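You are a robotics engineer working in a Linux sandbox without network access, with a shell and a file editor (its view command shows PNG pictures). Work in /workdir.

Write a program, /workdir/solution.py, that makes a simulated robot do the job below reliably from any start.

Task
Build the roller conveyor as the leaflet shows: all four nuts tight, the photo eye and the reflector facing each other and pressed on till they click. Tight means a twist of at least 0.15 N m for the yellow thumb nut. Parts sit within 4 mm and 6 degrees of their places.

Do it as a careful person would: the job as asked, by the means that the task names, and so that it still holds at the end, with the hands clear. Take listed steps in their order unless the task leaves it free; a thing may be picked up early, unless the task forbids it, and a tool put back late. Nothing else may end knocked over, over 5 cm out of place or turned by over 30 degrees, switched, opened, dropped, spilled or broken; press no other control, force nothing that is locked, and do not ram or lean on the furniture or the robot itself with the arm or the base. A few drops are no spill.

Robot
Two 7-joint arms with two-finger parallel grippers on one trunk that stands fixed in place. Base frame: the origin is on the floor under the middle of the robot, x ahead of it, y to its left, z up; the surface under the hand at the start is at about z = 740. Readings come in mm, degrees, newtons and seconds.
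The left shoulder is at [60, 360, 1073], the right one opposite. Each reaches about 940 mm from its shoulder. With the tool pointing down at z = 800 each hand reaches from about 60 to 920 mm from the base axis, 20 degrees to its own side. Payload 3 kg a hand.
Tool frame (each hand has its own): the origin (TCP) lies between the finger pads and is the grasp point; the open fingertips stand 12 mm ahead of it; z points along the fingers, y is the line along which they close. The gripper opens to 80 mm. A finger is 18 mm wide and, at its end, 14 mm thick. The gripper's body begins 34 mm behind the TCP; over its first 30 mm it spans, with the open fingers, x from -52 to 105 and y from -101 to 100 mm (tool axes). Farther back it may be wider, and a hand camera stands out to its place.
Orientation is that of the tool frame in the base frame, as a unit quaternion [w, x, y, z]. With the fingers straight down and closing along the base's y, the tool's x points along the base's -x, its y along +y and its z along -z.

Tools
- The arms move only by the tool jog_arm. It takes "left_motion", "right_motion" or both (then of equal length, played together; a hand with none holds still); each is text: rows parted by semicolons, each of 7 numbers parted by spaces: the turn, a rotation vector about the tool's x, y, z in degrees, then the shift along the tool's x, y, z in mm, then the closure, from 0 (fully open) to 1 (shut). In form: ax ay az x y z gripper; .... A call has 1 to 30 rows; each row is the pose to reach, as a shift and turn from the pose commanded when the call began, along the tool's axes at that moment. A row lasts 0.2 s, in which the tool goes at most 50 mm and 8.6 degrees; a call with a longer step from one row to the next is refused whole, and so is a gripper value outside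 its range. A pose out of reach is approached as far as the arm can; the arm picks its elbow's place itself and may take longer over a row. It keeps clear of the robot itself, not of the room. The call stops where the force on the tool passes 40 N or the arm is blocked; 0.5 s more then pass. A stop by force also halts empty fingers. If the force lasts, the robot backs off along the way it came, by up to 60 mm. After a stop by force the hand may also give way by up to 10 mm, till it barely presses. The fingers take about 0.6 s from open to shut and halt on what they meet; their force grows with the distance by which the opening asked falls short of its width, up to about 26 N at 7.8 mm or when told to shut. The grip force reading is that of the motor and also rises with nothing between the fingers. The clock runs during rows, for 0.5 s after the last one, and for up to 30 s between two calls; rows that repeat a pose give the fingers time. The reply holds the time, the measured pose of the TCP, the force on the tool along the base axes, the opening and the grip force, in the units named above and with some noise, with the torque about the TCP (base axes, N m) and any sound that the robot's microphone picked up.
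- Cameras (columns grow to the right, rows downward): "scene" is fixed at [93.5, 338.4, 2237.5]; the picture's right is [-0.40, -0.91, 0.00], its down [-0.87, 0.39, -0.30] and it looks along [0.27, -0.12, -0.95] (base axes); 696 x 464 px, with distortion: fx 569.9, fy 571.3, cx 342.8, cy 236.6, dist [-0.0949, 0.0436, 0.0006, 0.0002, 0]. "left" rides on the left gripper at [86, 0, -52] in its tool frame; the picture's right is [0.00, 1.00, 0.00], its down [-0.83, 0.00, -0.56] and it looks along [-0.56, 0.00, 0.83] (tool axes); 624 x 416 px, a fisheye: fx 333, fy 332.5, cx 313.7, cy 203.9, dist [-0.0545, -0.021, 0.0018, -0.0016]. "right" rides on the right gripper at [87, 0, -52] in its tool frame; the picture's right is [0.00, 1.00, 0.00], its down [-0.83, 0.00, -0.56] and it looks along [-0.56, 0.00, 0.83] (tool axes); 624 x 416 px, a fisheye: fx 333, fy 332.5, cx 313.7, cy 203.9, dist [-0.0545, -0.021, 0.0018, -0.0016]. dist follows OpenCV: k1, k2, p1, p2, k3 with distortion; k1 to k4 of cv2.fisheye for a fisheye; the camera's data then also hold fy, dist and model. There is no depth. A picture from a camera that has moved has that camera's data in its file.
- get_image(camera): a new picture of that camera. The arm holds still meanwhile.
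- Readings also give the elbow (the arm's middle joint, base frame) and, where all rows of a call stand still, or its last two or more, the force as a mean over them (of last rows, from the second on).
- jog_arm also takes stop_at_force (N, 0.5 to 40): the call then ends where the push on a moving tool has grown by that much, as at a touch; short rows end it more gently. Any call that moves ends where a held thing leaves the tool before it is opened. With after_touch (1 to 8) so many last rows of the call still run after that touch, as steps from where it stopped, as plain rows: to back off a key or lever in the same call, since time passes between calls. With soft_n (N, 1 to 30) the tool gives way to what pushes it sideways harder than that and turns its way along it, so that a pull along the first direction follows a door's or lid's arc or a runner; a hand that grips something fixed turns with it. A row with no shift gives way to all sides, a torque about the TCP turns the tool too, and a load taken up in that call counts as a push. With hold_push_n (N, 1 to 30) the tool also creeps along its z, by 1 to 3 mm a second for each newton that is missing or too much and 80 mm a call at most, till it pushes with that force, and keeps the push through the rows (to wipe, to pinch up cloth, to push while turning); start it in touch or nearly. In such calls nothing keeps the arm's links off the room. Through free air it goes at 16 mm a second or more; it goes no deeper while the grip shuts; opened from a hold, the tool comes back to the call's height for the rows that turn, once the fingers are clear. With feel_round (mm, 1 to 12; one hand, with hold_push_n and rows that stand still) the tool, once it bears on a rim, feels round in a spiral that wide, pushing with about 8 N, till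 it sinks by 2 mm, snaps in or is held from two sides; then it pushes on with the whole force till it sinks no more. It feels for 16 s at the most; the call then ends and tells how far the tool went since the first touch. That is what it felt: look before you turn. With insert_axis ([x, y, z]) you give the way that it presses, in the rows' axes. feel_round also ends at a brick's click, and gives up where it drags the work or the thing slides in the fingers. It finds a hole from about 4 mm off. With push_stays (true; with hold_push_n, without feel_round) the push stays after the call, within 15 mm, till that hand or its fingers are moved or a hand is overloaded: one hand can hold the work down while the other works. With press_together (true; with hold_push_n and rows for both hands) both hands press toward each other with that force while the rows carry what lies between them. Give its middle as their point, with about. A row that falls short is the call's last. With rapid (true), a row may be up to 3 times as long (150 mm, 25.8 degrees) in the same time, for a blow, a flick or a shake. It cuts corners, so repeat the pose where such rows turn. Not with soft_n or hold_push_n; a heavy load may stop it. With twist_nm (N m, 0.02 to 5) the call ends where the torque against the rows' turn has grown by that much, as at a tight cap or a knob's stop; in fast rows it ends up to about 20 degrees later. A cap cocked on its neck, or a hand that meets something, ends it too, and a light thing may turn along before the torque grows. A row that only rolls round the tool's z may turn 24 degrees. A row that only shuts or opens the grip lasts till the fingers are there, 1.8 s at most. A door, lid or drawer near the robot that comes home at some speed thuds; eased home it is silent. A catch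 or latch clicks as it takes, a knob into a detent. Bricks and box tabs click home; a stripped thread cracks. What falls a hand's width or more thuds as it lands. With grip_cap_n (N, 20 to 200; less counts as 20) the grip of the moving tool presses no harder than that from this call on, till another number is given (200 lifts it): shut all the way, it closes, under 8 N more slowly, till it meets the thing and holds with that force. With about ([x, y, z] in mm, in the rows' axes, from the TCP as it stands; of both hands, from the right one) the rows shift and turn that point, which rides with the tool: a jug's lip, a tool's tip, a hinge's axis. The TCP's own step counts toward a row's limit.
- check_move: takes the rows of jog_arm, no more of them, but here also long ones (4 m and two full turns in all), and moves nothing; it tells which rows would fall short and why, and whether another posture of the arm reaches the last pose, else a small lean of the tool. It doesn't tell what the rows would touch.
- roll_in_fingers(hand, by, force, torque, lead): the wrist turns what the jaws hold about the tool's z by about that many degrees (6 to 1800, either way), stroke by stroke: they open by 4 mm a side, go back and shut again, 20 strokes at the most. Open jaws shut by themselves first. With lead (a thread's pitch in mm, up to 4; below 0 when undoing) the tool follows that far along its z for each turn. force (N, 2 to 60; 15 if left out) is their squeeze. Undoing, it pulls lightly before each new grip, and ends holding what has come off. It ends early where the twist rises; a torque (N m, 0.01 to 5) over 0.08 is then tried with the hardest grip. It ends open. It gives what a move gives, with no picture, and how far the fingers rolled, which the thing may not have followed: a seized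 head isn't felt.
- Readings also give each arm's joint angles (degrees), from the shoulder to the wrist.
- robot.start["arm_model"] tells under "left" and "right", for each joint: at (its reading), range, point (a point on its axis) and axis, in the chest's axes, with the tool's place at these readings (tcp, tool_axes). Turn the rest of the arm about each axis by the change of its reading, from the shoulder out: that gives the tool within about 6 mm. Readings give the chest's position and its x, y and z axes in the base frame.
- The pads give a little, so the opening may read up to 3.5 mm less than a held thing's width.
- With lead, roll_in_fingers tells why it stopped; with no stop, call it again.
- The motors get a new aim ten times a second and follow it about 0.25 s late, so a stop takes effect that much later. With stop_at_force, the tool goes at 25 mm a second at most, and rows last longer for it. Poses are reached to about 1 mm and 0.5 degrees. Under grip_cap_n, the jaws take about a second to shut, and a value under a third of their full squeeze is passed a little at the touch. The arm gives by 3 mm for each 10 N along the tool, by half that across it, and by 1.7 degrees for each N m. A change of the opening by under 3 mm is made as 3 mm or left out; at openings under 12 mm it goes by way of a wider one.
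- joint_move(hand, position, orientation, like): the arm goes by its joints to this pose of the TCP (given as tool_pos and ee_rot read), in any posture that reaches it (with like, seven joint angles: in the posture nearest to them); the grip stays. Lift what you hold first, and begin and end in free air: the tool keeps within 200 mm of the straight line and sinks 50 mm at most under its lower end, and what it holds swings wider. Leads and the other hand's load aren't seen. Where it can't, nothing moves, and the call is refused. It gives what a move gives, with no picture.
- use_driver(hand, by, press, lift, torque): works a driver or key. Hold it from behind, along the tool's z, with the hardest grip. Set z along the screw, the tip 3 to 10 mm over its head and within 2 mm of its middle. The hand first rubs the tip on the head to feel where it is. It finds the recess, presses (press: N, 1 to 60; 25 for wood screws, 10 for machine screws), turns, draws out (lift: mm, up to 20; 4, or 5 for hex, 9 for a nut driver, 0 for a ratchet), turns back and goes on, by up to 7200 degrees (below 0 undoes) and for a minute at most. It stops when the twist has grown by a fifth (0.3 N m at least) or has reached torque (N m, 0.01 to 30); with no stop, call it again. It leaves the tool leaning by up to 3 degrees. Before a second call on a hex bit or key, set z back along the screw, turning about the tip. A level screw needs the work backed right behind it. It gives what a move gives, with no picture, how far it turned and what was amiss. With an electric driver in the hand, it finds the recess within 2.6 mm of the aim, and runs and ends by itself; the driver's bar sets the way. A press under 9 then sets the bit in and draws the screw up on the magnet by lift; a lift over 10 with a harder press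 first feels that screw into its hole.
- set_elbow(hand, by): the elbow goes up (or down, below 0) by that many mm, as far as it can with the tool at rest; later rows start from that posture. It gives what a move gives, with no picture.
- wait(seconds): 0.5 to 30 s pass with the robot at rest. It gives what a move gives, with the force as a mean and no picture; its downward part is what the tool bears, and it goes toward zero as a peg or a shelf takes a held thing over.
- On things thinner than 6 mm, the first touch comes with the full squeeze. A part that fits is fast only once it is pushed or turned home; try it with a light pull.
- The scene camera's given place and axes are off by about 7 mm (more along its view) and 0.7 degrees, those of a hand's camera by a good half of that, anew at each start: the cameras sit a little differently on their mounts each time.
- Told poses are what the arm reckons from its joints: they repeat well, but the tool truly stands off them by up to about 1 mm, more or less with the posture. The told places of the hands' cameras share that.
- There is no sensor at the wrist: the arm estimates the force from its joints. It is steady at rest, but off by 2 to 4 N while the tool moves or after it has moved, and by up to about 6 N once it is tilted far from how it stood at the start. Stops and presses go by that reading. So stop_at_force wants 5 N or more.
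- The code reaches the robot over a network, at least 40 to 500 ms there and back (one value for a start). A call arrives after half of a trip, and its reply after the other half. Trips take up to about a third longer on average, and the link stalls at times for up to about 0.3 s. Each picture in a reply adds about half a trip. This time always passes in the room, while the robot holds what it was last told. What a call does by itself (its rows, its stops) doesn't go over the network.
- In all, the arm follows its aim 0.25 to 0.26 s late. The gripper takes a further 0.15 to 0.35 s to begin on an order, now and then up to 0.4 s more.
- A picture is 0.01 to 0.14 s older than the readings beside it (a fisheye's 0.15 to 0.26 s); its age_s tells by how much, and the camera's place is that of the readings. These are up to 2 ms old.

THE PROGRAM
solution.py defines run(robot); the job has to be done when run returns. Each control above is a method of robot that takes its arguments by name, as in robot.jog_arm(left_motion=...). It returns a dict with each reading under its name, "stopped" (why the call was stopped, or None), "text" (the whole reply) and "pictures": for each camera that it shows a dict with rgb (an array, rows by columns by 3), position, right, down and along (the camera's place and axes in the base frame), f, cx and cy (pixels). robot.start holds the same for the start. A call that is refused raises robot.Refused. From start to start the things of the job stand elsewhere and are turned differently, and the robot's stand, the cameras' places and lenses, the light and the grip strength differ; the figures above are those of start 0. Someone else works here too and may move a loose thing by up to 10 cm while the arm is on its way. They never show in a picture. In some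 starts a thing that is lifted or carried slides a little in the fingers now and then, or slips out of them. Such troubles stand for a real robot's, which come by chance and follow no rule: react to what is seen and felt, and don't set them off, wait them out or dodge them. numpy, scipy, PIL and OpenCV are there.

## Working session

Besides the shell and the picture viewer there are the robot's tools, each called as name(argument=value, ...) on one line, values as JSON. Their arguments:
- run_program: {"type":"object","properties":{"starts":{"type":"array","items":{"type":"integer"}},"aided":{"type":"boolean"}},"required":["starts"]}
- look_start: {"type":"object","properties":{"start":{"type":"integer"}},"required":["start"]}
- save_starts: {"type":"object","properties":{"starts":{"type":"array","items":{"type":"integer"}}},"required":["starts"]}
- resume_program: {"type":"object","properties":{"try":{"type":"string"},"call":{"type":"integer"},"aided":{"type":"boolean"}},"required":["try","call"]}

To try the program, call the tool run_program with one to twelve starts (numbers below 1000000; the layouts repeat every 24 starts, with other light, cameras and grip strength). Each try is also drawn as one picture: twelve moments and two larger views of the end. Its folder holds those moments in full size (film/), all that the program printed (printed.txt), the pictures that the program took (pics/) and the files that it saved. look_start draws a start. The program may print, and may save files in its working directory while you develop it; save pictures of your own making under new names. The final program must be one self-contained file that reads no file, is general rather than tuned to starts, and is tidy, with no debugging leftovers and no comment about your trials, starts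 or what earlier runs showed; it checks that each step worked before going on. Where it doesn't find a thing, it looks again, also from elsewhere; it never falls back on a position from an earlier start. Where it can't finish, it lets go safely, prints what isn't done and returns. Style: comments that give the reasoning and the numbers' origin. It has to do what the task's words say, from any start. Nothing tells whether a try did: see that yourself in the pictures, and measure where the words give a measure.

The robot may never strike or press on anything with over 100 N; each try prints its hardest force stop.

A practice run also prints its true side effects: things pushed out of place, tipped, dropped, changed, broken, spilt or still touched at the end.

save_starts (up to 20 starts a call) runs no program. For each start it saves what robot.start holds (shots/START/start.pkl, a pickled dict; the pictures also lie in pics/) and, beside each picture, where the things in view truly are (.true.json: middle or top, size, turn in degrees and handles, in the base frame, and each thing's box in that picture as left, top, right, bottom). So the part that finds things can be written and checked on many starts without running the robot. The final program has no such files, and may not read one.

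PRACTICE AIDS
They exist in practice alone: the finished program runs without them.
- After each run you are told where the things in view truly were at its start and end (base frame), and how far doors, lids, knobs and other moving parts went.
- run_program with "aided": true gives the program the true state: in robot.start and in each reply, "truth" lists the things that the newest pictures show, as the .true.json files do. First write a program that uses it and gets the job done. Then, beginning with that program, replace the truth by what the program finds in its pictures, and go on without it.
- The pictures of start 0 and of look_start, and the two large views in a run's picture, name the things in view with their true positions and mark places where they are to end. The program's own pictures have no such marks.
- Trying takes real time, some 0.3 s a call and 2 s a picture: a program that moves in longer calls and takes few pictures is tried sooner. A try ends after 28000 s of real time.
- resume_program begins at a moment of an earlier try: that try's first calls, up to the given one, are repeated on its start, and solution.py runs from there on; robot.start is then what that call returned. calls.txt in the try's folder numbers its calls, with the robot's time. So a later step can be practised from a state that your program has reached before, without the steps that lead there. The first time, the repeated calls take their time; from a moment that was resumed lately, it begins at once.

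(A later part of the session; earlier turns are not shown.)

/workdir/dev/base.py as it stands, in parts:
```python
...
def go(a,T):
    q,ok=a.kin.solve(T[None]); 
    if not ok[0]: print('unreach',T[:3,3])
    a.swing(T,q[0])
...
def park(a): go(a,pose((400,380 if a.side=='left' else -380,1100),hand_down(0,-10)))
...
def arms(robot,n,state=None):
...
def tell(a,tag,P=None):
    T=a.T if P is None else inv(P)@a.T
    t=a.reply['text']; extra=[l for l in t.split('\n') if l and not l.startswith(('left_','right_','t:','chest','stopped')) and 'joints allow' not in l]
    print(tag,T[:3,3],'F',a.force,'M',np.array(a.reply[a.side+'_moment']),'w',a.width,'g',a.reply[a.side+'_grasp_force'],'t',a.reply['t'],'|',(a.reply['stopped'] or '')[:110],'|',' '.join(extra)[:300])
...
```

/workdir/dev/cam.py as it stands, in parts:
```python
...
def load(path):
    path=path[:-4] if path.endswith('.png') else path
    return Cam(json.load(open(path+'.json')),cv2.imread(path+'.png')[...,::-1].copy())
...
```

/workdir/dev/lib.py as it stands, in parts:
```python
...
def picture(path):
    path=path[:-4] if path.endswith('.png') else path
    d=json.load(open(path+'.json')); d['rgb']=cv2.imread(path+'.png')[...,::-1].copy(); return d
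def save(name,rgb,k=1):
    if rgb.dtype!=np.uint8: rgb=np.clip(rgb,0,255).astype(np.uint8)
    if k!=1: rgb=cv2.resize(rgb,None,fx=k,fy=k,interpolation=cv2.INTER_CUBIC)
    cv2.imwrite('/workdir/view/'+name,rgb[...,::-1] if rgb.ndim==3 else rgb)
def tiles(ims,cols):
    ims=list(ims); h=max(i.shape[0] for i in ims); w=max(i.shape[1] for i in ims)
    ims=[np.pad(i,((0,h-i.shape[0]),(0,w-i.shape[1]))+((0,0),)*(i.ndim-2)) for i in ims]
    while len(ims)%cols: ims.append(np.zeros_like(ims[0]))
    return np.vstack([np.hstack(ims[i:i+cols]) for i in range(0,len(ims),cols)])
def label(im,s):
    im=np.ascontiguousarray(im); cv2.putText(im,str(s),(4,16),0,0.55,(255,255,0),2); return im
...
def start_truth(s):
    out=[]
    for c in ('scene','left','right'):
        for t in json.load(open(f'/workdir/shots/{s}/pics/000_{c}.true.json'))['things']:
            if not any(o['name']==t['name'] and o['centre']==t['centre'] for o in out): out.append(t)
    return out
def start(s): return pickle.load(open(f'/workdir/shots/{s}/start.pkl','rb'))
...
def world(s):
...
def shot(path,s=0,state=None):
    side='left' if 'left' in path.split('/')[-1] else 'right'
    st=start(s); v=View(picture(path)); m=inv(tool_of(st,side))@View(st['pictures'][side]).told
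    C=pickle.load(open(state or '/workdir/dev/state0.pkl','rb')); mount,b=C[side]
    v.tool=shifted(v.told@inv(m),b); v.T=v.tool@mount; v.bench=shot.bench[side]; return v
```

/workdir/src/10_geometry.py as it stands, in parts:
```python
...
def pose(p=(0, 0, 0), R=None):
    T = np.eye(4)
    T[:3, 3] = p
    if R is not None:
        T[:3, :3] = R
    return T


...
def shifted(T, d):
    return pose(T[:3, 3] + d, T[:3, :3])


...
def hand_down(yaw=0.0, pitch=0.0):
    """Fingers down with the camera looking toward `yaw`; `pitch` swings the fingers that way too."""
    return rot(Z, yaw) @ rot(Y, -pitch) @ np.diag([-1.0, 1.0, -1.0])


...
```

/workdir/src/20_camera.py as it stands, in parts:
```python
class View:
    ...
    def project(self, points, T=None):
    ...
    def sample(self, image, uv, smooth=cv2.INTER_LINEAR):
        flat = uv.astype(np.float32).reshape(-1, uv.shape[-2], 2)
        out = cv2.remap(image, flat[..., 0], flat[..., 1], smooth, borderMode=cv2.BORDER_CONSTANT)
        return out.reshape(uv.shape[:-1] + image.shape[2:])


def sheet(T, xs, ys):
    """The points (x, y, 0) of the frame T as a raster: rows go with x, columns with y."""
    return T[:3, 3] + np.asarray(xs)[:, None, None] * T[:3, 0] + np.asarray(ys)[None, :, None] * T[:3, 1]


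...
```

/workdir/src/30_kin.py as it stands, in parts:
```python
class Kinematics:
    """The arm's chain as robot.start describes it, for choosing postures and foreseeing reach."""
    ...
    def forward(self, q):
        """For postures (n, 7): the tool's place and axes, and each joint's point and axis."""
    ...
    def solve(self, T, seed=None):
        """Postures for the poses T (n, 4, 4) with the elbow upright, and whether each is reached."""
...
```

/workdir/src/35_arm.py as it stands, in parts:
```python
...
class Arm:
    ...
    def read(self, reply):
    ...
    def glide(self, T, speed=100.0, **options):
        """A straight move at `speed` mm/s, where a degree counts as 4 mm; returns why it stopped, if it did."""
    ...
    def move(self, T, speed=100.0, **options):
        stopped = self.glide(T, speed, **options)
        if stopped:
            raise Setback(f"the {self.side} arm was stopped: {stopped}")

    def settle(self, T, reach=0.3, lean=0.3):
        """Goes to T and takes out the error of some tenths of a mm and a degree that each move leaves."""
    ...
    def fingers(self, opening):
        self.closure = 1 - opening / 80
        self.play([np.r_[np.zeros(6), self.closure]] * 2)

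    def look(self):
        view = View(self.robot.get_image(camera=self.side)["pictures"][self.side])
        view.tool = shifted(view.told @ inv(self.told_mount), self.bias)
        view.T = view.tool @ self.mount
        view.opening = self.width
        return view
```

run_program(starts=[0])

```text
start 0: the program ran to its end; ended at 86 s after 59 calls; force stops 3, the hardest at 40 N; side effects: none; picture: runs/016_start0/film.png
truly, at the start (base frame, mm): grey roller middle [755.0, 474.0, 751.0], turned 166.0 degrees; grey roller middle [534.0, -408.0, 751.0], turned 159.0 degrees; grey roller middle [626.0, 326.0, 759.0], turned -90.0 degrees; grey roller middle [541.0, 483.0, 751.0], turned -25.0 degrees; grey roller middle [597.0, -150.0, 759.0], turned -88.0 degrees; blue roller middle [595.0, 391.0, 759.0], turned -90.0 degrees; grey roller middle [480.0, -199.0, 751.0], turned -143.0 degrees; blue roller middle [761.0, -308.0, 751.0], turned 16.0 degrees; white guide rail middle [319.0, 144.0, 748.0], turned -91.0 degrees; white guide rail middle [437.0, 62.0, 748.0], turned -92.0 degrees; red end stop middle [397.0, -172.0, 764.0], turned -176.0 degrees; yellow thumb nut middle [471.0, 257.0, 748.0], turned 10.0 degrees; yellow thumb nut middle [394.0, 300.0, 748.0], turned -38.0 degrees; yellow thumb nut middle [431.0, 448.0, 748.0], turned 47.0 degrees; yellow thumb nut middle [373.0, 177.0, 748.0], turned -38.0 degrees; black photo eye middle [329.0, -81.0, 752.0], turned 20.0 degrees
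truly, at the end (base frame, mm): grey roller middle [755.0, 474.0, 751.0], turned 166.0 degrees; grey roller middle [574.0, -461.0, 751.0], turned 8.0 degrees; grey roller middle [626.0, 326.0, 759.0], turned -90.0 degrees; grey roller middle [541.0, 483.0, 751.0], turned -25.0 degrees; grey roller middle [597.0, -150.0, 759.0], turned -88.0 degrees; blue roller middle [595.0, 391.0, 759.0], turned -90.0 degrees; grey roller middle [517.0, -245.0, 751.0], turned -143.0 degrees; blue roller middle [761.0, -308.0, 751.0], turned 16.0 degrees; white guide rail middle [319.0, 146.0, 748.0], turned -91.0 degrees; white guide rail middle [409.0, 62.0, 748.0], turned -92.0 degrees; red end stop middle [401.0, -213.0, 764.0], turned -176.0 degrees; yellow thumb nut middle [471.0, 257.0, 748.0], turned 10.0 degrees; yellow thumb nut middle [394.0, 300.0, 748.0], turned -38.0 degrees; yellow thumb nut middle [431.0, 448.0, 748.0], turned 47.0 degrees; yellow thumb nut middle [373.0, 177.0, 748.0], turned -38.0 degrees; black photo eye middle [329.0, -101.0, 752.0], turned 20.0 degrees
 F [-1.5 -0.4  0.4] M [ 0.02 -0.13  0.23] w 70.0 g 0.0 t 11.6 | stopped in row 5 (left hand): the force on the tool changed by as much as was asked; the commanded pose now li | 
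rail dragged [402.92  61.09 768.24] F [0.1 0.9 5.9] M [-0.03 -0.11 -0.07] w 69.7 g 0.0 t 13.5 |  | 
unreach [319. 144. 898.]
rail2 touch [319.22 143.79 768.54] F [ 0.3 -0.1 -0.2] M [0.01 0.05 0.23] w 70.0 g 0.0 t 23.2 | stopped in row 4 (left hand): the force on the tool passed its limit at 40 N (the readings are from after the  | stops so far: 1, the hardest at 40 N
rail2 press [319.32 143.69 768.44] F [-0.9  1.   5.7] M [0.02 0.05 0.24] w 70.0 g 0.1 t 24.1 |  | stops so far: 1, the hardest at 40 N
rail2 dragged [317.92 154.89 768.54] F [-1.4  0.1 -0.8] M [ 0.06 -0.21  0.15] w 70.0 g 0.0 t 25.6 | stopped in row 4 (left hand): the force on the tool passed its limit at 40 N (the readings are from after the  | stops so far: 2, the hardest at 40 N
roller touch [ 480.08 -199.09  773.08] F [ 0.2  0.  -1. ] M [-0.01  0.11  0.08] w 0.0 g 20.4 t 39.6 | stopped in row 5 (right hand): the force on the tool changed by as much as was asked; the commanded pose now l | stops so far: 2, the hardest at 40 N
roller dragged [ 516.38 -247.09  772.88] F [0.7 1.9 5.2] M [-0.29  0.08  0.09] w 0.0 g 20.5 t 42.5 |  | stops so far: 2, the hardest at 40 N
roller2 touch [ 527.78 -405.49  768.18] F [ 0.4 -0.3  0.3] M [-0.04  0.07 -0.03] w 0.0 g 20.1 t 52.8 |  | stops so far: 2, the hardest at 40 N
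roller2 dragged [ 549.78 -414.39  760.88] F [-1.3  0.   0.8] M [-0.04 -0.12 -0.05] w 0.0 g 20.6 t 54.5 |  | stops so far: 2, the hardest at 40 N
stop touch [ 396.98 -173.19  799.38] F [-0.7  1.4  1.5] M [-0.09  0.03  0.04] w 29.9 g 0.1 t 64.8 | stopped in row 5 (right hand): the force on the tool changed by as much as was asked; the commanded pose now l | stops so far: 2, the hardest at 40 N
stop dragged [ 400.48 -217.29  799.18] F [-0.8  1.   6. ] M [-0.02  0.17  0.02] w 29.9 g 0.0 t 67.2 |  | stops so far: 2, the hardest at 40 N
eye touch [328.58 -79.89 775.18] F [-0.8  0.6  3.2] M [-0.22  0.07  0.  ] w 0.0 g 20.4 t 77.5 | stopped in row 5 (right hand): the force on the tool changed by as much as was asked; the commanded pose now l | stops so far: 2, the hardest at 40 N
eye dragged [ 328.78 -114.69  775.48] F [1.4 0.6 1.4] M [-0.19  0.17 -0.05] w 0.0 g 20.5 t 79.7 | stopped in row 7 (right hand): the force on the tool passed its limit at 40 N (the readings are from after the | stops so far: 3, the hardest at 40 N
```

```bash
cd /workdir; head -c 900 runs/016_start0/printed.txt; cat runs/016_start0/calls.txt | cut -c1-260 | sed -n 1,24p; ls runs/016_start0/pics | head -60; python - <<'EOF'
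exec(open('/workdir/dev/lib.py').read())
fs=sorted(f for f in glob.glob('/workdir/runs/016_start0/pics/*.png') if '000_' not in f)
ims=[picture(f)['rgb'][::-1,::-1][20:300,150:480] for f in fs]
save('a.png',tiles([label(i,f.split('/')[-1]) for i,f in zip(ims,fs)],6),0.8)
EOF
```

```text
rail touch [438.12  61.69 768.24] F [-1.5 -0.4  0.4] M [ 0.02 -0.13  0.23] w 70.0 g 0.0 t 11.6 | stopped in row 5 (left hand): the force on the tool changed by as much as was asked; the commanded pose now li | 
rail dragged [402.92  61.09 768.24] F [0.1 0.9 5.9] M [-0.03 -0.11 -0.07] w 69.7 g 0.0 t 13.5 |  | 
unreach [319. 144. 898.]
rail2 touch [319.22 143.79 768.54] F [ 0.3 -0.1 -0.2] M [0.01 0.05 0.23] w 70.0 g 0.0 t 23.2 | stopped in row 4 (left hand): the force on the tool passed its limit at 40 N (the readings are from after the  | stops so far: 1, the hardest at 40 N
rail2 press [319.32 143.69 768.44] F [-0.9  1.   5.7] M [0.02 0.05 0.24] w 70.0 g 0.1 t 24.1 |  | stops so far: 1, the hardest at 40 N
rail2 dragged [317.92 154.89 768.54] F [-1.4  0.1 -0.8] M [ 0.06 -0.21  0.15] w 70.0 g 0.0 t 25.6 | stopped in row 4 (left hand): the force on the tool passed its limit at 40 N (the re1 1.2 s wait
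2 3.8 s joint_move
3 5.8 s joint_move
4 7.3 s jog_arm
5 9.5 s jog_arm
6 9.7 s get_image
7 11.6 s jog_arm
8 13.5 s jog_arm
9 13.8 s get_image
10 16.1 s jog_arm
11 16.3 s get_image
12 18.0 s joint_move
13 19.2 s jog_arm
14 21.3 s jog_arm
15 21.6 s get_image
16 23.2 s jog_arm
17 24.1 s jog_arm
18 25.6 s jog_arm
19 25.8 s get_image
20 28.1 s jog_arm
21 28.4 s get_image
22 30.7 s joint_move
23 33.4 s joint_move
24 35.2 s jog_arm
000_left.json
000_left.png
000_right.json
000_right.png
000_scene.json
000_scene.png
007_left.json
007_left.png
011_left.json
011_left.png
013_left.json
013_left.png
018_left.json
018_left.png
023_left.json
023_left.png
025_left.json
025_left.png
032_right.json
032_right.png
036_right.json
036_right.png
039_right.json
039_right.png
044_right.json
044_right.png
047_right.json
047_right.png
050_right.json
050_right.png
055_right.json
055_right.png
058_right.json
058_right.png
061_right.json
061_right.png
066_right.json
066_right.png
069_right.json
069_right.png
072_right.json
072_right.png
```

View /workdir/view/a.png

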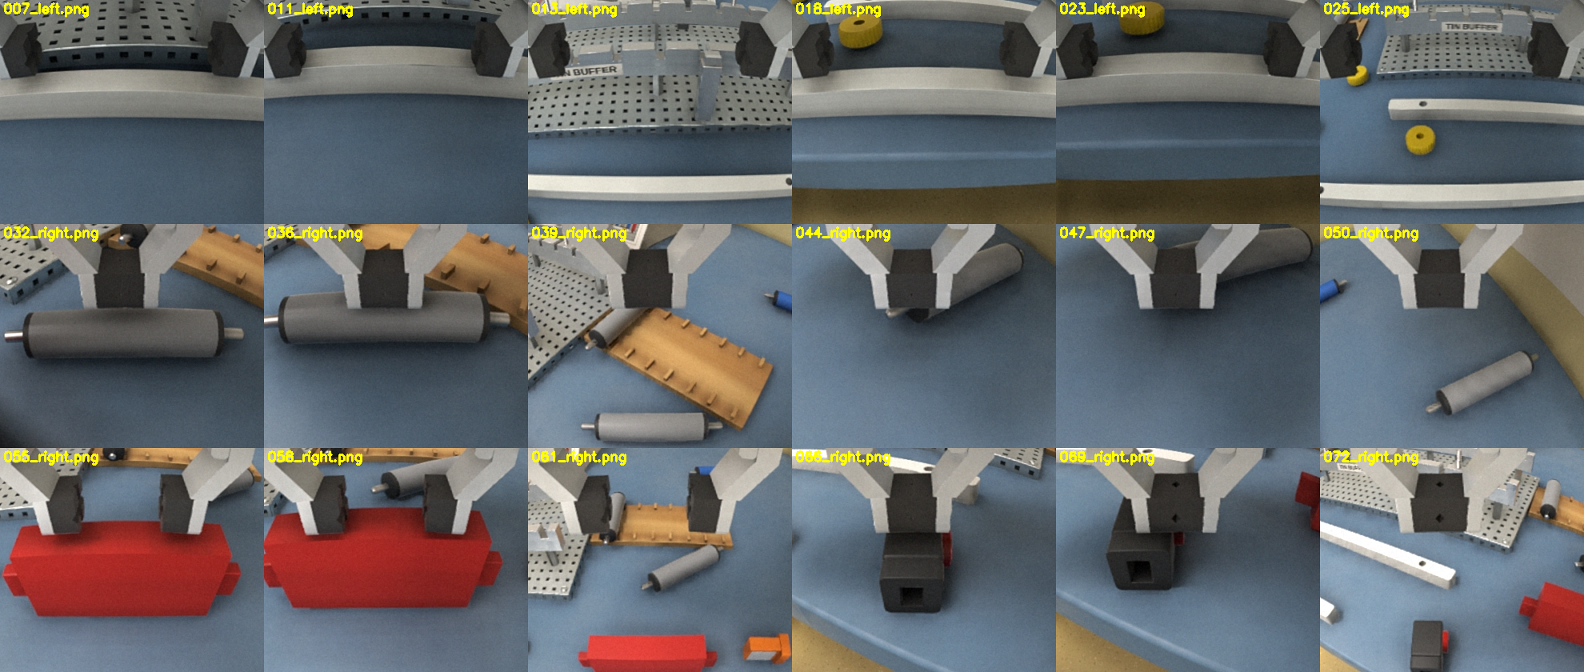

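```bash
cd /workdir; cat > solution.py <<'EOF'
exec(open('/workdir/dev/base.py').read())
def dirn(a): return np.array([np.cos(np.radians(a)),np.sin(np.radians(a)),0])
def low(R,opening):
    c=np.array([[x,y,12] for x in (-9,9) for y in (-opening/2-14,opening/2+14)])@R.T
    return c[:,2].min()
def push(a,tag,xy,R,tip,d,opening,speed=20):
    G=pose((xy[0],xy[1],tip-low(R,opening)),R)
    go(a,shifted(G,130*Z)); a.fingers(opening); a.move(shifted(G,25*Z)); a.look()
    a.glide(G,25,stop_at_force=6); tell(a,tag+' down'); a.look()
    a.glide(shifted(a.aim,d),speed,stop_at_force=10)
    tell(a,tag+' pushed'); a.look(); a.move(shifted(a.aim,120*Z))
def pinch(a,tag,c,yaw,up):
    G=pose((c[0],c[1],751+up),hand_down(yaw))
    go(a,shifted(G,130*Z)); a.fingers(30); a.move(shifted(G,25*Z)); a.settle(G); a.fingers(0); tell(a,tag+' shut'); a.look()
    a.glide(shifted(a.aim,25*Z),50); tell(a,tag+' up'); a.look()
    a.glide(shifted(a.aim,-60*Y),150); a.glide(shifted(a.aim,60*Y),150); a.read(a.robot.wait(seconds=10)); tell(a,tag+' wait'); a.look()
    a.glide(shifted(a.aim,-24*Z),25); a.fingers(34); a.move(shifted(a.aim,120*Z))
def run(robot):
    L,R,P=arms(robot,0,'/workdir/dev/state0.pkl')
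    park(R)
    push(L,'rail',(437.5+7+8,62),hand_down(-2,30),752.8,-40*X,60)
    pinch(L,'p13.5',(541,483),65,13.5)
    pinch(L,'p15.5',(755,474),76,15.5)
    park(L)
    u=dirn(-53)
    push(R,'axial',np.array([480,-199,0])-u*(43+3+14),hand_down(37),755.5,63*u,0)
    u=dirn(196)
    push(R,'side',np.array([761,-308,0])-u*(11+3+9),hand_down(16),752.8,43*u,36)
    u=dirn(-86)
    push(R,'stop',np.array([397.3,-172.5,0])-u*(58+3+14),hand_down(4),752.8,63*u,0)
    u=dirn(-64)
    push(R,'eye',np.array([328.6,-79.4,0])-u*(16+3+14),hand_down(26),752.8,43*u,0)
    park(R)
EOF
```

```text
(no output)
```

run_program(starts=[0])

```text
start 0: the program crashed; ended at 23 s after 12 calls; force stops 1, the hardest at 53 N; side effects: none; picture: runs/017_start0/film.png
truly, at the start (base frame, mm): grey roller middle [755.0, 474.0, 751.0], turned 166.0 degrees; grey roller middle [534.0, -408.0, 751.0], turned 159.0 degrees; grey roller middle [626.0, 326.0, 759.0], turned -90.0 degrees; grey roller middle [541.0, 483.0, 751.0], turned -25.0 degrees; grey roller middle [597.0, -150.0, 759.0], turned -88.0 degrees; blue roller middle [595.0, 391.0, 759.0], turned -90.0 degrees; grey roller middle [480.0, -199.0, 751.0], turned -143.0 degrees; blue roller middle [761.0, -308.0, 751.0], turned 16.0 degrees; white guide rail middle [319.0, 144.0, 748.0], turned -91.0 degrees; white guide rail middle [437.0, 62.0, 748.0], turned -92.0 degrees; red end stop middle [397.0, -172.0, 764.0], turned -176.0 degrees; yellow thumb nut middle [471.0, 257.0, 748.0], turned 10.0 degrees; yellow thumb nut middle [394.0, 300.0, 748.0], turned -38.0 degrees; yellow thumb nut middle [431.0, 448.0, 748.0], turned 47.0 degrees; yellow thumb nut middle [373.0, 177.0, 748.0],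 turned -38.0 degrees; black photo eye middle [329.0, -81.0, 752.0], turned 20.0 degrees
truly, at the end (base frame, mm): grey roller middle [755.0, 474.0, 751.0], turned 166.0 degrees; grey roller middle [534.0, -408.0, 751.0], turned 159.0 degrees; grey roller middle [626.0, 326.0, 759.0], turned -90.0 degrees; grey roller middle [541.0, 483.0, 751.0], turned -25.0 degrees; grey roller middle [597.0, -150.0, 759.0], turned -88.0 degrees; blue roller middle [595.0, 391.0, 759.0], turned -90.0 degrees; grey roller middle [480.0, -199.0, 751.0], turned -143.0 degrees; blue roller middle [761.0, -308.0, 751.0], turned 16.0 degrees; white guide rail middle [319.0, 144.0, 748.0], turned -91.0 degrees; white guide rail middle [401.0, 62.0, 748.0], turned -91.0 degrees; red end stop middle [397.0, -172.0, 764.0], turned -176.0 degrees; yellow thumb nut middle [471.0, 257.0, 748.0], turned 10.0 degrees; yellow thumb nut middle [394.0, 300.0, 748.0], turned -38.0 degrees; yellow thumb nut middle [431.0, 448.0, 748.0], turned 47.0 degrees; yellow thumb nut middle [373.0, 177.0, 748.0], turned -38.0 degrees; black photo eye middle [329.0, -81.0, 752.0], turned 20.0 degrees
rail down [452.92  62.09 767.54] F [0.1 0.3 1.1] M [ 0.01 -0.06  0.12] w 59.8 g 0.0 t 14.3 |  | 
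rail pushed [412.32  62.09 767.84] F [-0.3 -1.4  0.9] M [0.22 0.01 0.1 ] w 59.8 g 0.1 t 17.7 |  | 
Traceback (most recent call last):
  File "solution.py", line 22, in run
    pinch(L,'p13.5',(541,483),65,13.5)
    ~~~~~^^^^^^^^^^^^^^^^^^^^^^^^^^^^^
  File "solution.py", line 14, in pinch
    go(a,shifted(G,130*Z)); a.fingers(30); a.move(shifted(G,25*Z)); a.settle(G); a.fingers(0); tell(a,tag+' shut'); a.look()
    ~~^^^^^^^^^^^^^^^^^^^^
  File "<string>", line 9, in go
  File "/workdir/src/35_arm.py", line 74, in swing
    raise Setback(f"the {self.side} arm was stopped: {stopped}")
<run_path>.Setback: the left arm was stopped: stopped (left hand): the force on the tool passed its limit at 53 N (the readings are from after the stop); the commanded pose is now the measured one
```

```bash
cd /workdir; cut -c1-200 runs/017_start0/printed.txt | head -12; python - <<'EOF'
exec(open('/workdir/dev/lib.py').read())
fs=sorted(f for f in glob.glob('/workdir/runs/017_start0/pics/*.png') if '000_' not in f)
ims=[picture(f)['rgb'][::-1,::-1][20:260,150:480] for f in fs]
save('a.png',tiles([label(i,f.split('/')[-1]) for i,f in zip(ims,fs)],6),0.8)
EOF
```

```text
rail down [452.92  62.09 767.54] F [0.1 0.3 1.1] M [ 0.01 -0.06  0.12] w 59.8 g 0.0 t 14.3 |  | 
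rail pushed [412.32  62.09 767.84] F [-0.3 -1.4  0.9] M [0.22 0.01 0.1 ] w 59.8 g 0.1 t 17.7 |  | 
Traceback (most recent call last):
  File "solution.py", line 22, in run
    pinch(L,'p13.5',(541,483),65,13.5)
    ~~~~~^^^^^^^^^^^^^^^^^^^^^^^^^^^^^
  File "solution.py", line 14, in pinch
    go(a,shifted(G,130*Z)); a.fingers(30); a.move(shifted(G,25*Z)); a.settle(G); a.fingers(0); tell(a,tag+' shut'); a.look()
```

View /workdir/view/a.png

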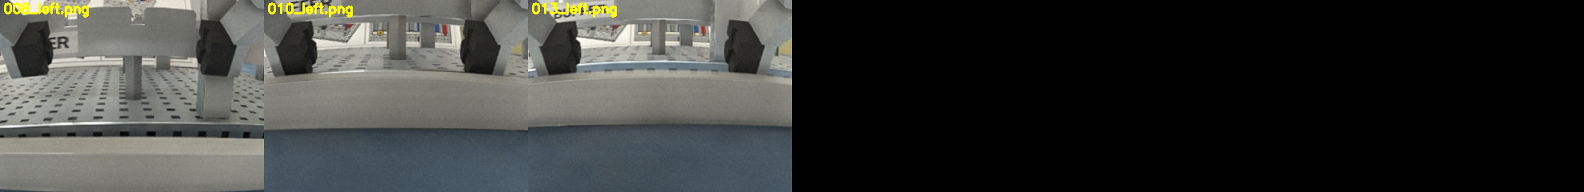

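```bash
cd /workdir; ls runs/017_start0 runs/017_start0/film; cat runs/017_start0/calls.txt; python - <<'EOF'
exec(open('/workdir/dev/lib.py').read())
st=start(0); k=Kinematics(st['arm_model']['left'],pose(st['chest position'],np.array(st['chest axes']).T))
A=pose((452.9,62,897),hand_down(-2,30)); A2=pose((412.3,62,887.8),hand_down(-2,30)); B=pose((541,483,894.5),hand_down(65))
q,ok=k.solve(np.array([A,A2,B])); print(q,ok)
qs=q[1]+np.linspace(0,1,11)[:,None]*(q[2]-q[1]); print(k.forward(qs)[0])
EOF
```

```text
runs/017_start0:
calls.txt
film
film.png
pics
printed.txt
solution.py

runs/017_start0/film:
00_0s.png
01_0s.png
02_6s.png
03_6s.png
04_12s.png
05_12s.png
06_18s.png
07_18s.png
08_23s.png
09_23s.png
10_23s.png
11_23s.png
1 1.2 s wait
2 3.0 s joint_move
3 6.4 s joint_move
4 8.0 s jog_arm
5 12.2 s jog_arm
6 12.4 s get_image
7 14.3 s jog_arm
8 14.6 s get_image
9 17.7 s jog_arm
10 17.9 s get_image
11 20.2 s jog_arm
12 23.0 s joint_move
[[ 34.41   5.65  -0.46 144.53 -76.64  15.74 104.53]
 [ 37.54   3.16  -0.22 148.87 -80.97  17.   112.1 ]
 [-14.34   8.08  -0.   138.05  -0.    33.87  50.65]] [ True  True  True]
[[412.3   62.   887.8 ]
 [449.24  96.03 890.78]
 [481.14 134.91 893.07]
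 [507.34 177.43 894.67]
 [527.53 222.32 895.61]
 [541.73 268.33 895.98]
 [550.24 314.33 895.9 ]
 [553.63 359.36 895.52]
 [552.66 402.72 895.01]
 [548.16 443.97 894.6 ]
 [541.   483.   894.5 ]]
```

View /workdir/runs/017_start0/film.png

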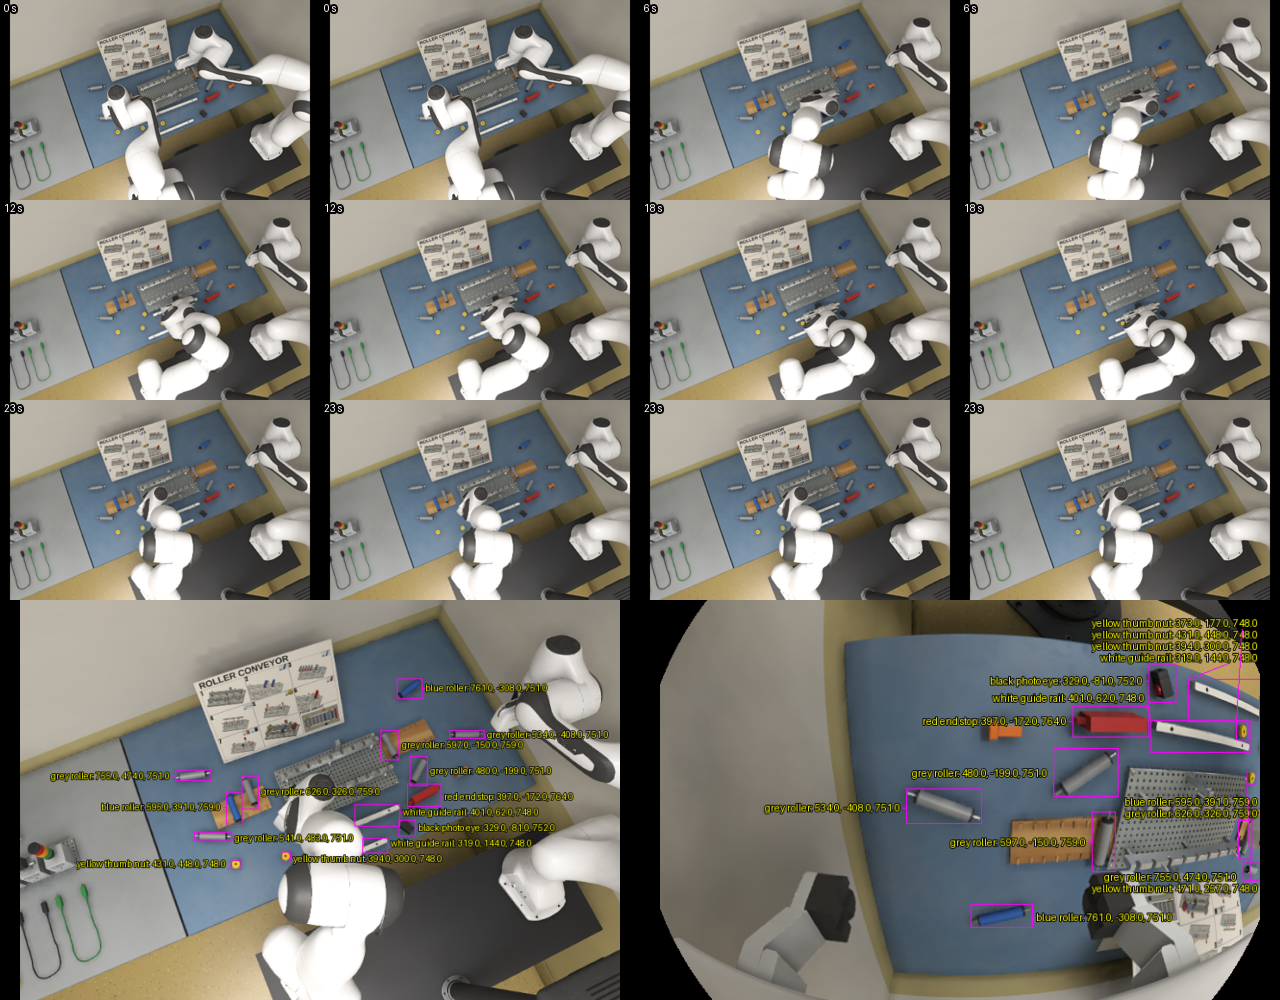

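```bash
cd /workdir; cat > solution.py <<'EOF'
exec(open('/workdir/dev/base.py').read())
def dirn(a): return np.array([np.cos(np.radians(a)),np.sin(np.radians(a)),0])
def low(R,opening):
    c=np.array([[x,y,12] for x in (-9,9) for y in (-opening/2-14,opening/2+14)])@R.T
    return c[:,2].min()
def el(a,tag): print('   el',tag,a.q.round(),np.round(a.reply[a.side+'_elbow']),a.reply['t'])
def push(a,tag,xy,R,tip,d,opening,speed=20):
    G=pose((xy[0],xy[1],tip-low(R,opening)),R)
    go(a,shifted(G,200*Z)); el(a,'go'); a.fingers(opening); el(a,'fing'); a.move(shifted(G,25*Z)); el(a,'down');a.look()
    a.glide(G,25,stop_at_force=6); tell(a,tag+' down'); a.look()
    a.glide(shifted(a.aim,d),speed,stop_at_force=10); el(a,'push')
    tell(a,tag+' pushed'); a.look(); a.move(shifted(a.aim,200*Z)); el(a,'up')
def pinch(a,tag,c,yaw,up):
    G=pose((c[0],c[1],751+up),hand_down(yaw))
    go(a,shifted(G,200*Z));el(a,'go'); a.fingers(30); a.move(shifted(G,25*Z)); el(a,'down'); a.settle(G); a.fingers(0); tell(a,tag+' shut'); a.look()
    a.glide(shifted(a.aim,25*Z),50); tell(a,tag+' up'); a.look()
    a.glide(shifted(a.aim,-60*Y),150); a.glide(shifted(a.aim,60*Y),150); a.read(a.robot.wait(seconds=10)); tell(a,tag+' wait'); a.look()
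    a.glide(shifted(a.aim,-24*Z),25); a.fingers(34); a.move(shifted(a.aim,200*Z)); el(a,'up')
def run(robot):
    L,R,P=arms(robot,0,'/workdir/dev/state0.pkl')
    park(R)
    pinch(L,'p13.5',(541,483),65,13.5)
    pinch(L,'p15.5',(755,474),76,15.5)
    park(L)
    u=dirn(-53)
    push(R,'axial',np.array([480,-199,0])-u*(43+3+14),hand_down(37),755.5,63*u,0)
    u=dirn(196)
    push(R,'side',np.array([761,-308,0])-u*(11+3+9),hand_down(16),752.8,43*u,36)
    u=dirn(-86)
    push(R,'stop',np.array([397.3,-172.5,0])-u*(58+3+14),hand_down(4),752.8,63*u,0)
    u=dirn(-64)
    push(R,'eye',np.array([328.6,-79.4,0])-u*(16+3+14),hand_down(26),752.8,43*u,0)
    park(R)
EOF
```

```text
(no output)
```

run_program(starts=[0])

```text
start 0: the program ran to its end; ended at 135 s after 71 calls; force stops 0; side effects: none; picture: runs/018_start0/film.png
truly, at the start (base frame, mm): grey roller middle [755.0, 474.0, 751.0], turned 166.0 degrees; grey roller middle [534.0, -408.0, 751.0], turned 159.0 degrees; grey roller middle [626.0, 326.0, 759.0], turned -90.0 degrees; grey roller middle [541.0, 483.0, 751.0], turned -25.0 degrees; grey roller middle [597.0, -150.0, 759.0], turned -88.0 degrees; blue roller middle [595.0, 391.0, 759.0], turned -90.0 degrees; grey roller middle [480.0, -199.0, 751.0], turned -143.0 degrees; blue roller middle [761.0, -308.0, 751.0], turned 16.0 degrees; white guide rail middle [319.0, 144.0, 748.0], turned -91.0 degrees; white guide rail middle [437.0, 62.0, 748.0], turned -92.0 degrees; red end stop middle [397.0, -172.0, 764.0], turned -176.0 degrees; yellow thumb nut middle [471.0, 257.0, 748.0], turned 10.0 degrees; yellow thumb nut middle [394.0, 300.0, 748.0], turned -38.0 degrees; yellow thumb nut middle [431.0, 448.0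, 748.0], turned 47.0 degrees; yellow thumb nut middle [373.0, 177.0, 748.0], turned -38.0 degrees; black photo eye middle [329.0, -81.0, 752.0], turned 20.0 degrees
truly, at the end (base frame, mm): grey roller middle [743.0, 477.0, 751.0], turned 166.0 degrees; grey roller middle [534.0, -408.0, 751.0], turned 159.0 degrees; grey roller middle [626.0, 326.0, 759.0], turned -90.0 degrees; grey roller middle [540.0, 483.0, 751.0], turned -25.0 degrees; grey roller middle [597.0, -150.0, 759.0], turned -88.0 degrees; blue roller middle [595.0, 391.0, 759.0], turned -90.0 degrees; grey roller middle [517.0, -247.0, 751.0], turned -143.0 degrees; blue roller middle [722.0, -319.0, 751.0], turned -164.0 degrees; white guide rail middle [319.0, 144.0, 748.0], turned -91.0 degrees; white guide rail middle [437.0, 62.0, 748.0], turned -92.0 degrees; red end stop middle [402.0, -231.0, 764.0], turned -176.0 degrees; yellow thumb nut middle [471.0, 257.0, 748.0], turned 10.0 degrees; yellow thumb nut middle [394.0, 300.0, 748.0], turned -38.0 degrees; yellow thumb nut middle [431.0, 448.0, 748.0], turned 47.0 degrees; yellow thumb nut middle [373.0, 177.0, 748.0], turned -38.0 degrees; black photo eye middle [345.0, -113.0, 752.0], turned 21.0 degrees
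.4  0.9 -2.3] M [-0.02  0.01 -0.28] w 0.0 g 20.4 t 45.2 |  | 
p15.5 wait [755.42 474.09 791.54] F [-0.2 -0.4 -0.7] M [-0.05 -0.06  0.09] w 0.0 g 20.6 t 59.0 |  | 
   el up [-7. 33. -3. 87.  2. 60. 66.] [ 299.  394. 1293.] 66.1
   el go [ 27. -10.   2. 147.  -0.  43.  -8.] [  83. -346. 1399.] 70.8
   el fing [ 27. -10.   1. 147.   1.  44.  -9.] [  83. -346. 1399.] 72.9
   el down [ 27.  17.   2. 148.  -1.  15.  -8.] [ 212. -281. 1351.] 75.4
axial down [ 443.68 -150.99  767.58] F [-1.8  0.2  1.8] M [-0.05 -0.05  0.09] w 0.0 g 20.4 t 77.8 |  | 
   el push [ 19.  23.   1. 144.  -2.  13. -15.] [ 247. -294. 1332.] 82.1
axial pushed [ 481.88 -200.89  767.58] F [-0.8  0.9  0.9] M [-0.2  -0.01 -0.01] w 0.0 g 19.9 t 82.1 |  | 
   el up [ 18.  -8.   3. 144.   1.  44. -17.] [  95. -345. 1397.] 85.4
   el go [  6.  38.  -1.  79.   1.  63. -12.] [ 318. -337. 1272.] 88.2
   el fing [  6.  38.  -2.  79.   1.  63. -12.] [ 317. -336. 1273.] 89.8
   el down [  5.  53.  -1.  80.   1.  47. -12.] [ 360. -333. 1199.] 92.3
side down [ 783.38 -301.29  764.58] F [-0.8  1.8  1.1] M [-0.2   0.08  0.07] w 36.0 g 0.2 t 94.6 |  | 
   el push [  5.  48.  -1.  93.   1.  39. -12.] [ 350. -337. 1221.] 98.0
side pushed [ 741.98 -313.09  764.98] F [ 1.   2.  -0.1] M [-0.14  0.14  0.04] w 36.0 g 0.1 t 98.0 |  | 
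   el up [  5.  29.  -1.  93.   0.  58. -12.] [ 286. -343. 1308.] 101.3
   el go [ 35. -12.   3. 150.   1.  42.  34.] [  68. -349. 1399.] 103.8
   el fing [ 35. -12.   3. 149.   1.  43.  34.] [  69. -348. 1399.] 105.4
   el down [ 35.  16.   3. 150.  -3.  13.  37.] [ 196. -261. 1353.] 107.9
stop down [392.58 -97.89 764.58] F [-2.7  1.3  2. ] M [-0.12 -0.29  0.04] w 0.0 g 20.6 t 110.2 |  | 
   el push [ 30.  19.   1. 155.  -2.   6.  28.] [ 216. -270. 1345.] 114.6
stop pushed [ 395.98 -160.49  764.38] F [0.  1.1 0.4] M [-0.1   0.24  0.11] w 0.0 g 20.3 t 114.6 |  | 
   el up [ 28. -18.   2. 155.   1.  43.  26.] [  42. -366. 1399.] 117.9
   el go [ 52. -16.  -1. 154.  -0.  42.  25.] [  56. -367. 1399.] 119.5
   el fing [ 52. -16.  -1. 154.  -0.  42.  25.] [  56. -367. 1399.] 120.6
   el down [ 50.  14.   0. 155.   0.  11.  25.] [ 161. -238. 1359.] 123.2
eye down [314.48 -49.59 764.98] F [0.1 0.4 0.6] M [-0.05  0.03 -0.01] w 0.0 g 20.2 t 125.5 |  | 
   el push [ 44.  18.   0. 156.  -1.   6.  19.] [ 187. -236. 1347.] 128.8
eye pushed [332.58 -87.89 764.98] F [0.6 2.2 0.4] M [-0.34  0.2  -0.08] w 0.0 g 20.9 t 128.8 |  | 
   el up [ 46. -19.  -1. 156.  -0.  43.  19.] [  43. -379. 1399.] 132.1
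```

```bash
cd /workdir; cut -c1-150 runs/018_start0/printed.txt | head -70; python - <<'EOF'
exec(open('/workdir/dev/lib.py').read())
fs=sorted(f for f in glob.glob('/workdir/runs/018_start0/pics/*.png') if '000_' not in f)
ims=[picture(f)['rgb'][::-1,::-1][20:260,150:480] for f in fs]
save('a.png',tiles([label(i,f.split('/')[-1]) for i,f in zip(ims,fs)],6),0.8)
EOF
```

```text
   el go [-11.   0.  -3. 136.   0.  44.  51.] [ 140.  380. 1389.] 5.2
   el down [-14.  23.  -0. 137.   0.  20.  50.] [ 255.  409. 1330.] 9.7
p13.5 shut [541.12 482.79 764.34] F [-1.5 -0.7 -0.3] M [ 0.05 -0.12  0.15] w 20.7 g 26.4 t 13.5 |  | 
p13.5 up [541.02 483.09 789.54] F [-0.7  0.7 -1.5] M [ 0.01 -0.2  -0.03] w 20.7 g 25.8 t 15.2 |  | 
p13.5 wait [540.52 482.99 789.24] F [-1.2  0.  -1. ] M [-0.04 -0.1   0.09] w 0.0 g 20.6 t 28.7 |  | 
   el up [-12.  -2.  -2. 135.  -0.  48.  51.] [ 127.  378. 1392.] 34.2
   el go [-8. 33. -2. 86.  1. 60. 66.] [ 300.  396. 1292.] 36.6
   el down [-9. 49. -1. 88.  1. 44. 66.] [ 348.  406. 1220.] 40.5
p15.5 shut [757.52 473.99 774.04] F [-0.7 -0.1 10.6] M [-0.02 -0.05 -0.02] w 0.0 g 20.5 t 43.4 |  | 
p15.5 up [754.82 473.89 791.64] F [ 0.4  0.9 -2.3] M [-0.02  0.01 -0.28] w 0.0 g 20.4 t 45.2 |  | 
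p15.5 wait [755.42 474.09 791.54] F [-0.2 -0.4 -0.7] M [-0.05 -0.06  0.09] w 0.0 g 20.6 t 59.0 |  | 
   el up [-7. 33. -3. 87.  2. 60. 66.] [ 299.  394. 1293.] 66.1
   el go [ 27. -10.   2. 147.  -0.  43.  -8.] [  83. -346. 1399.] 70.8
   el fing [ 27. -10.   1. 147.   1.  44.  -9.] [  83. -346. 1399.] 72.9
   el down [ 27.  17.   2. 148.  -1.  15.  -8.] [ 212. -281. 1351.] 75.4
axial down [ 443.68 -150.99  767.58] F [-1.8  0.2  1.8] M [-0.05 -0.05  0.09] w 0.0 g 20.4 t 77.8 |  | 
   el push [ 19.  23.   1. 144.  -2.  13. -15.] [ 247. -294. 1332.] 82.1
axial pushed [ 481.88 -200.89  767.58] F [-0.8  0.9  0.9] M [-0.2  -0.01 -0.01] w 0.0 g 19.9 t 82.1 |  | 
   el up [ 18.  -8.   3. 144.   1.  44. -17.] [  95. -345. 1397.] 85.4
   el go [  6.  38.  -1.  79.   1.  63. -12.] [ 318. -337. 1272.] 88.2
   el fing [  6.  38.  -2.  79.   1.  63. -12.] [ 317. -336. 1273.] 89.8
   el down [  5.  53.  -1.  80.   1.  47. -12.] [ 360. -333. 1199.] 92.3
side down [ 783.38 -301.29  764.58] F [-0.8  1.8  1.1] M [-0.2   0.08  0.07] w 36.0 g 0.2 t 94.6 |  | 
   el push [  5.  48.  -1.  93.   1.  39. -12.] [ 350. -337. 1221.] 98.0
side pushed [ 741.98 -313.09  764.98] F [ 1.   2.  -0.1] M [-0.14  0.14  0.04] w 36.0 g 0.1 t 98.0 |  | 
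   el up [  5.  29.  -1.  93.   0.  58. -12.] [ 286. -343. 1308.] 101.3
   el go [ 35. -12.   3. 150.   1.  42.  34.] [  68. -349. 1399.] 103.8
   el fing [ 35. -12.   3. 149.   1.  43.  34.] [  69. -348. 1399.] 105.4
   el down [ 35.  16.   3. 150.  -3.  13.  37.] [ 196. -261. 1353.] 107.9
stop down [392.58 -97.89 764.58] F [-2.7  1.3  2. ] M [-0.12 -0.29  0.04] w 0.0 g 20.6 t 110.2 |  | 
   el push [ 30.  19.   1. 155.  -2.   6.  28.] [ 216. -270. 1345.] 114.6
stop pushed [ 395.98 -160.49  764.38] F [0.  1.1 0.4] M [-0.1   0.24  0.11] w 0.0 g 20.3 t 114.6 |  | 
   el up [ 28. -18.   2. 155.   1.  43.  26.] [  42. -366. 1399.] 117.9
   el go [ 52. -16.  -1. 154.  -0.  42.  25.] [  56. -367. 1399.] 119.5
   el fing [ 52. -16.  -1. 154.  -0.  42.  25.] [  56. -367. 1399.] 120.6
   el down [ 50.  14.   0. 155.   0.  11.  25.] [ 161. -238. 1359.] 123.2
eye down [314.48 -49.59 764.98] F [0.1 0.4 0.6] M [-0.05  0.03 -0.01] w 0.0 g 20.2 t 125.5 |  | 
   el push [ 44.  18.   0. 156.  -1.   6.  19.] [ 187. -236. 1347.] 128.8
eye pushed [332.58 -87.89 764.98] F [0.6 2.2 0.4] M [-0.34  0.2  -0.08] w 0.0 g 20.9 t 128.8 |  | 
   el up [ 46. -19.  -1. 156.  -0.  43.  19.] [  43. -379. 1399.] 132.1
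```

View /workdir/view/a.png

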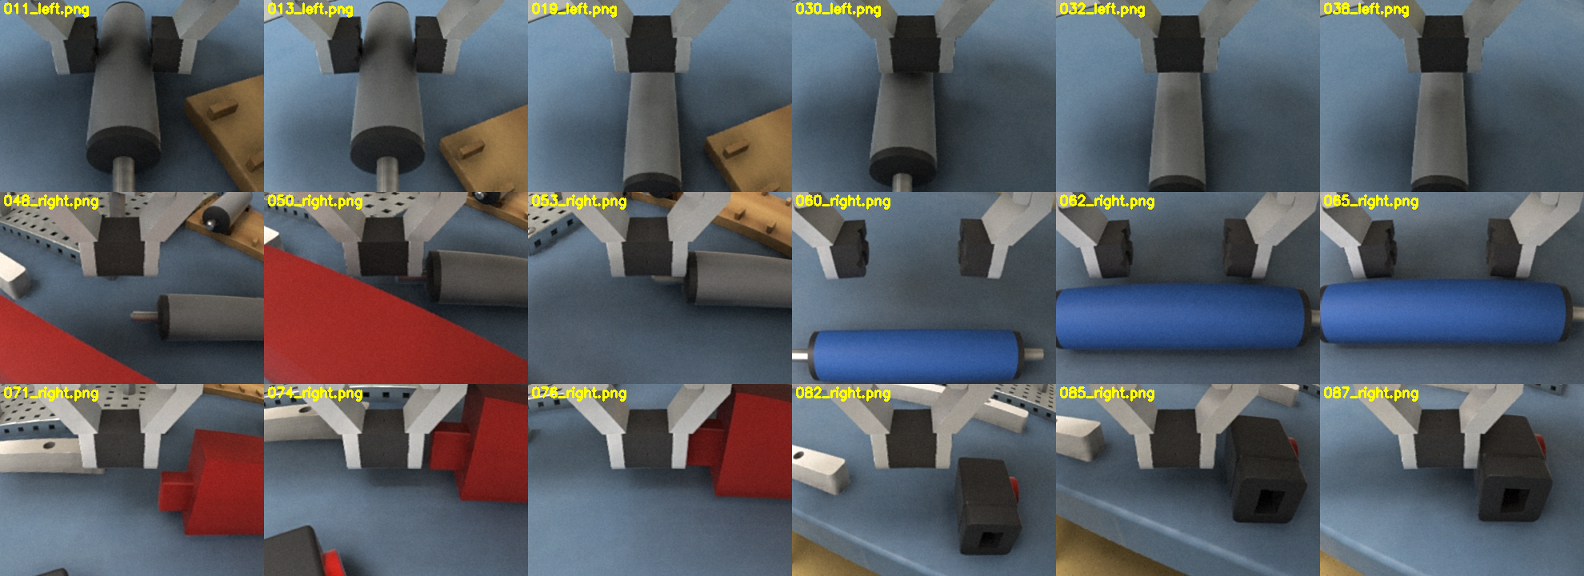

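```bash
cd /workdir; python - <<'EOF'
exec(open('/workdir/dev/lib.py').read())
from collections import Counter
c=Counter()
for s in range(24):
    for t in start_truth(s):
        c[(t['name'],t['centre'][2],tuple(t['foot_top_z']) if 'roller' not in t['name'] else round((t['foot_top_z'][1]-t['foot_top_z'][0])/3)*3,t['tilt'] if 'roller' not in t['name'] else 0)]+=1
for k in sorted(c): print(k,c[k])
V,P=world(0); shot.bench={'left':V[0].bench,'right':V[8].bench}
W=pickle.load(open('/workdir/dev/worlds.pkl','rb'))
T=[T for n,T in W[0][2] if n=='tray' and T[1,3]<0][0]
ims=[]
for f in ('016_start0/pics/039_right','016_start0/pics/061_right'):
  v=shot('/workdir/runs/'+f+'.png')
  for z in (4,8):
    im=v.sample(v.rgb,v.project(sheet(T@pose((0,0,z)),np.arange(-100,100,.25),np.arange(-50,50,.25))),cv2.INTER_CUBIC)
    for k in range(0,800,40): im[k,:6]=255
    for k in range(0,400,40): im[:6,k]=255
    ims.append(im)
save('a.png',tiles(ims,4))
EOF
```

```text
('black photo eye', 752.0, (740.0, 764.0), 90) 24
('blue roller', 751.0, 21, 0) 30
('blue roller', 751.0, 24, 0) 2
('blue roller', 751.0, 30, 0) 2
('blue roller', 753.0, 27, 0) 1
('blue roller', 756.0, 36, 0) 1
('blue roller', 759.0, 24, 0) 12
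('grey roller', 751.0, 21, 0) 91
('grey roller', 751.0, 24, 0) 11
('grey roller', 751.0, 30, 0) 5
('grey roller', 753.0, 27, 0) 1
('grey roller', 753.0, 30, 0) 1
('grey roller', 753.0, 36, 0) 1
('grey roller', 756.0, 36, 0) 1
('grey roller', 756.0, 39, 0) 1
('grey roller', 757.0, 39, 0) 1
('grey roller', 758.0, 42, 0) 1
('grey roller', 759.0, 24, 0) 29
('grey roller', 759.0, 27, 0) 1
('red end stop', 764.0, (740.0, 788.0), 0) 24
('white guide rail', 748.0, (740.0, 756.0), 0) 48
('yellow thumb nut', 748.0, (740.0, 756.0), 0) 96
```

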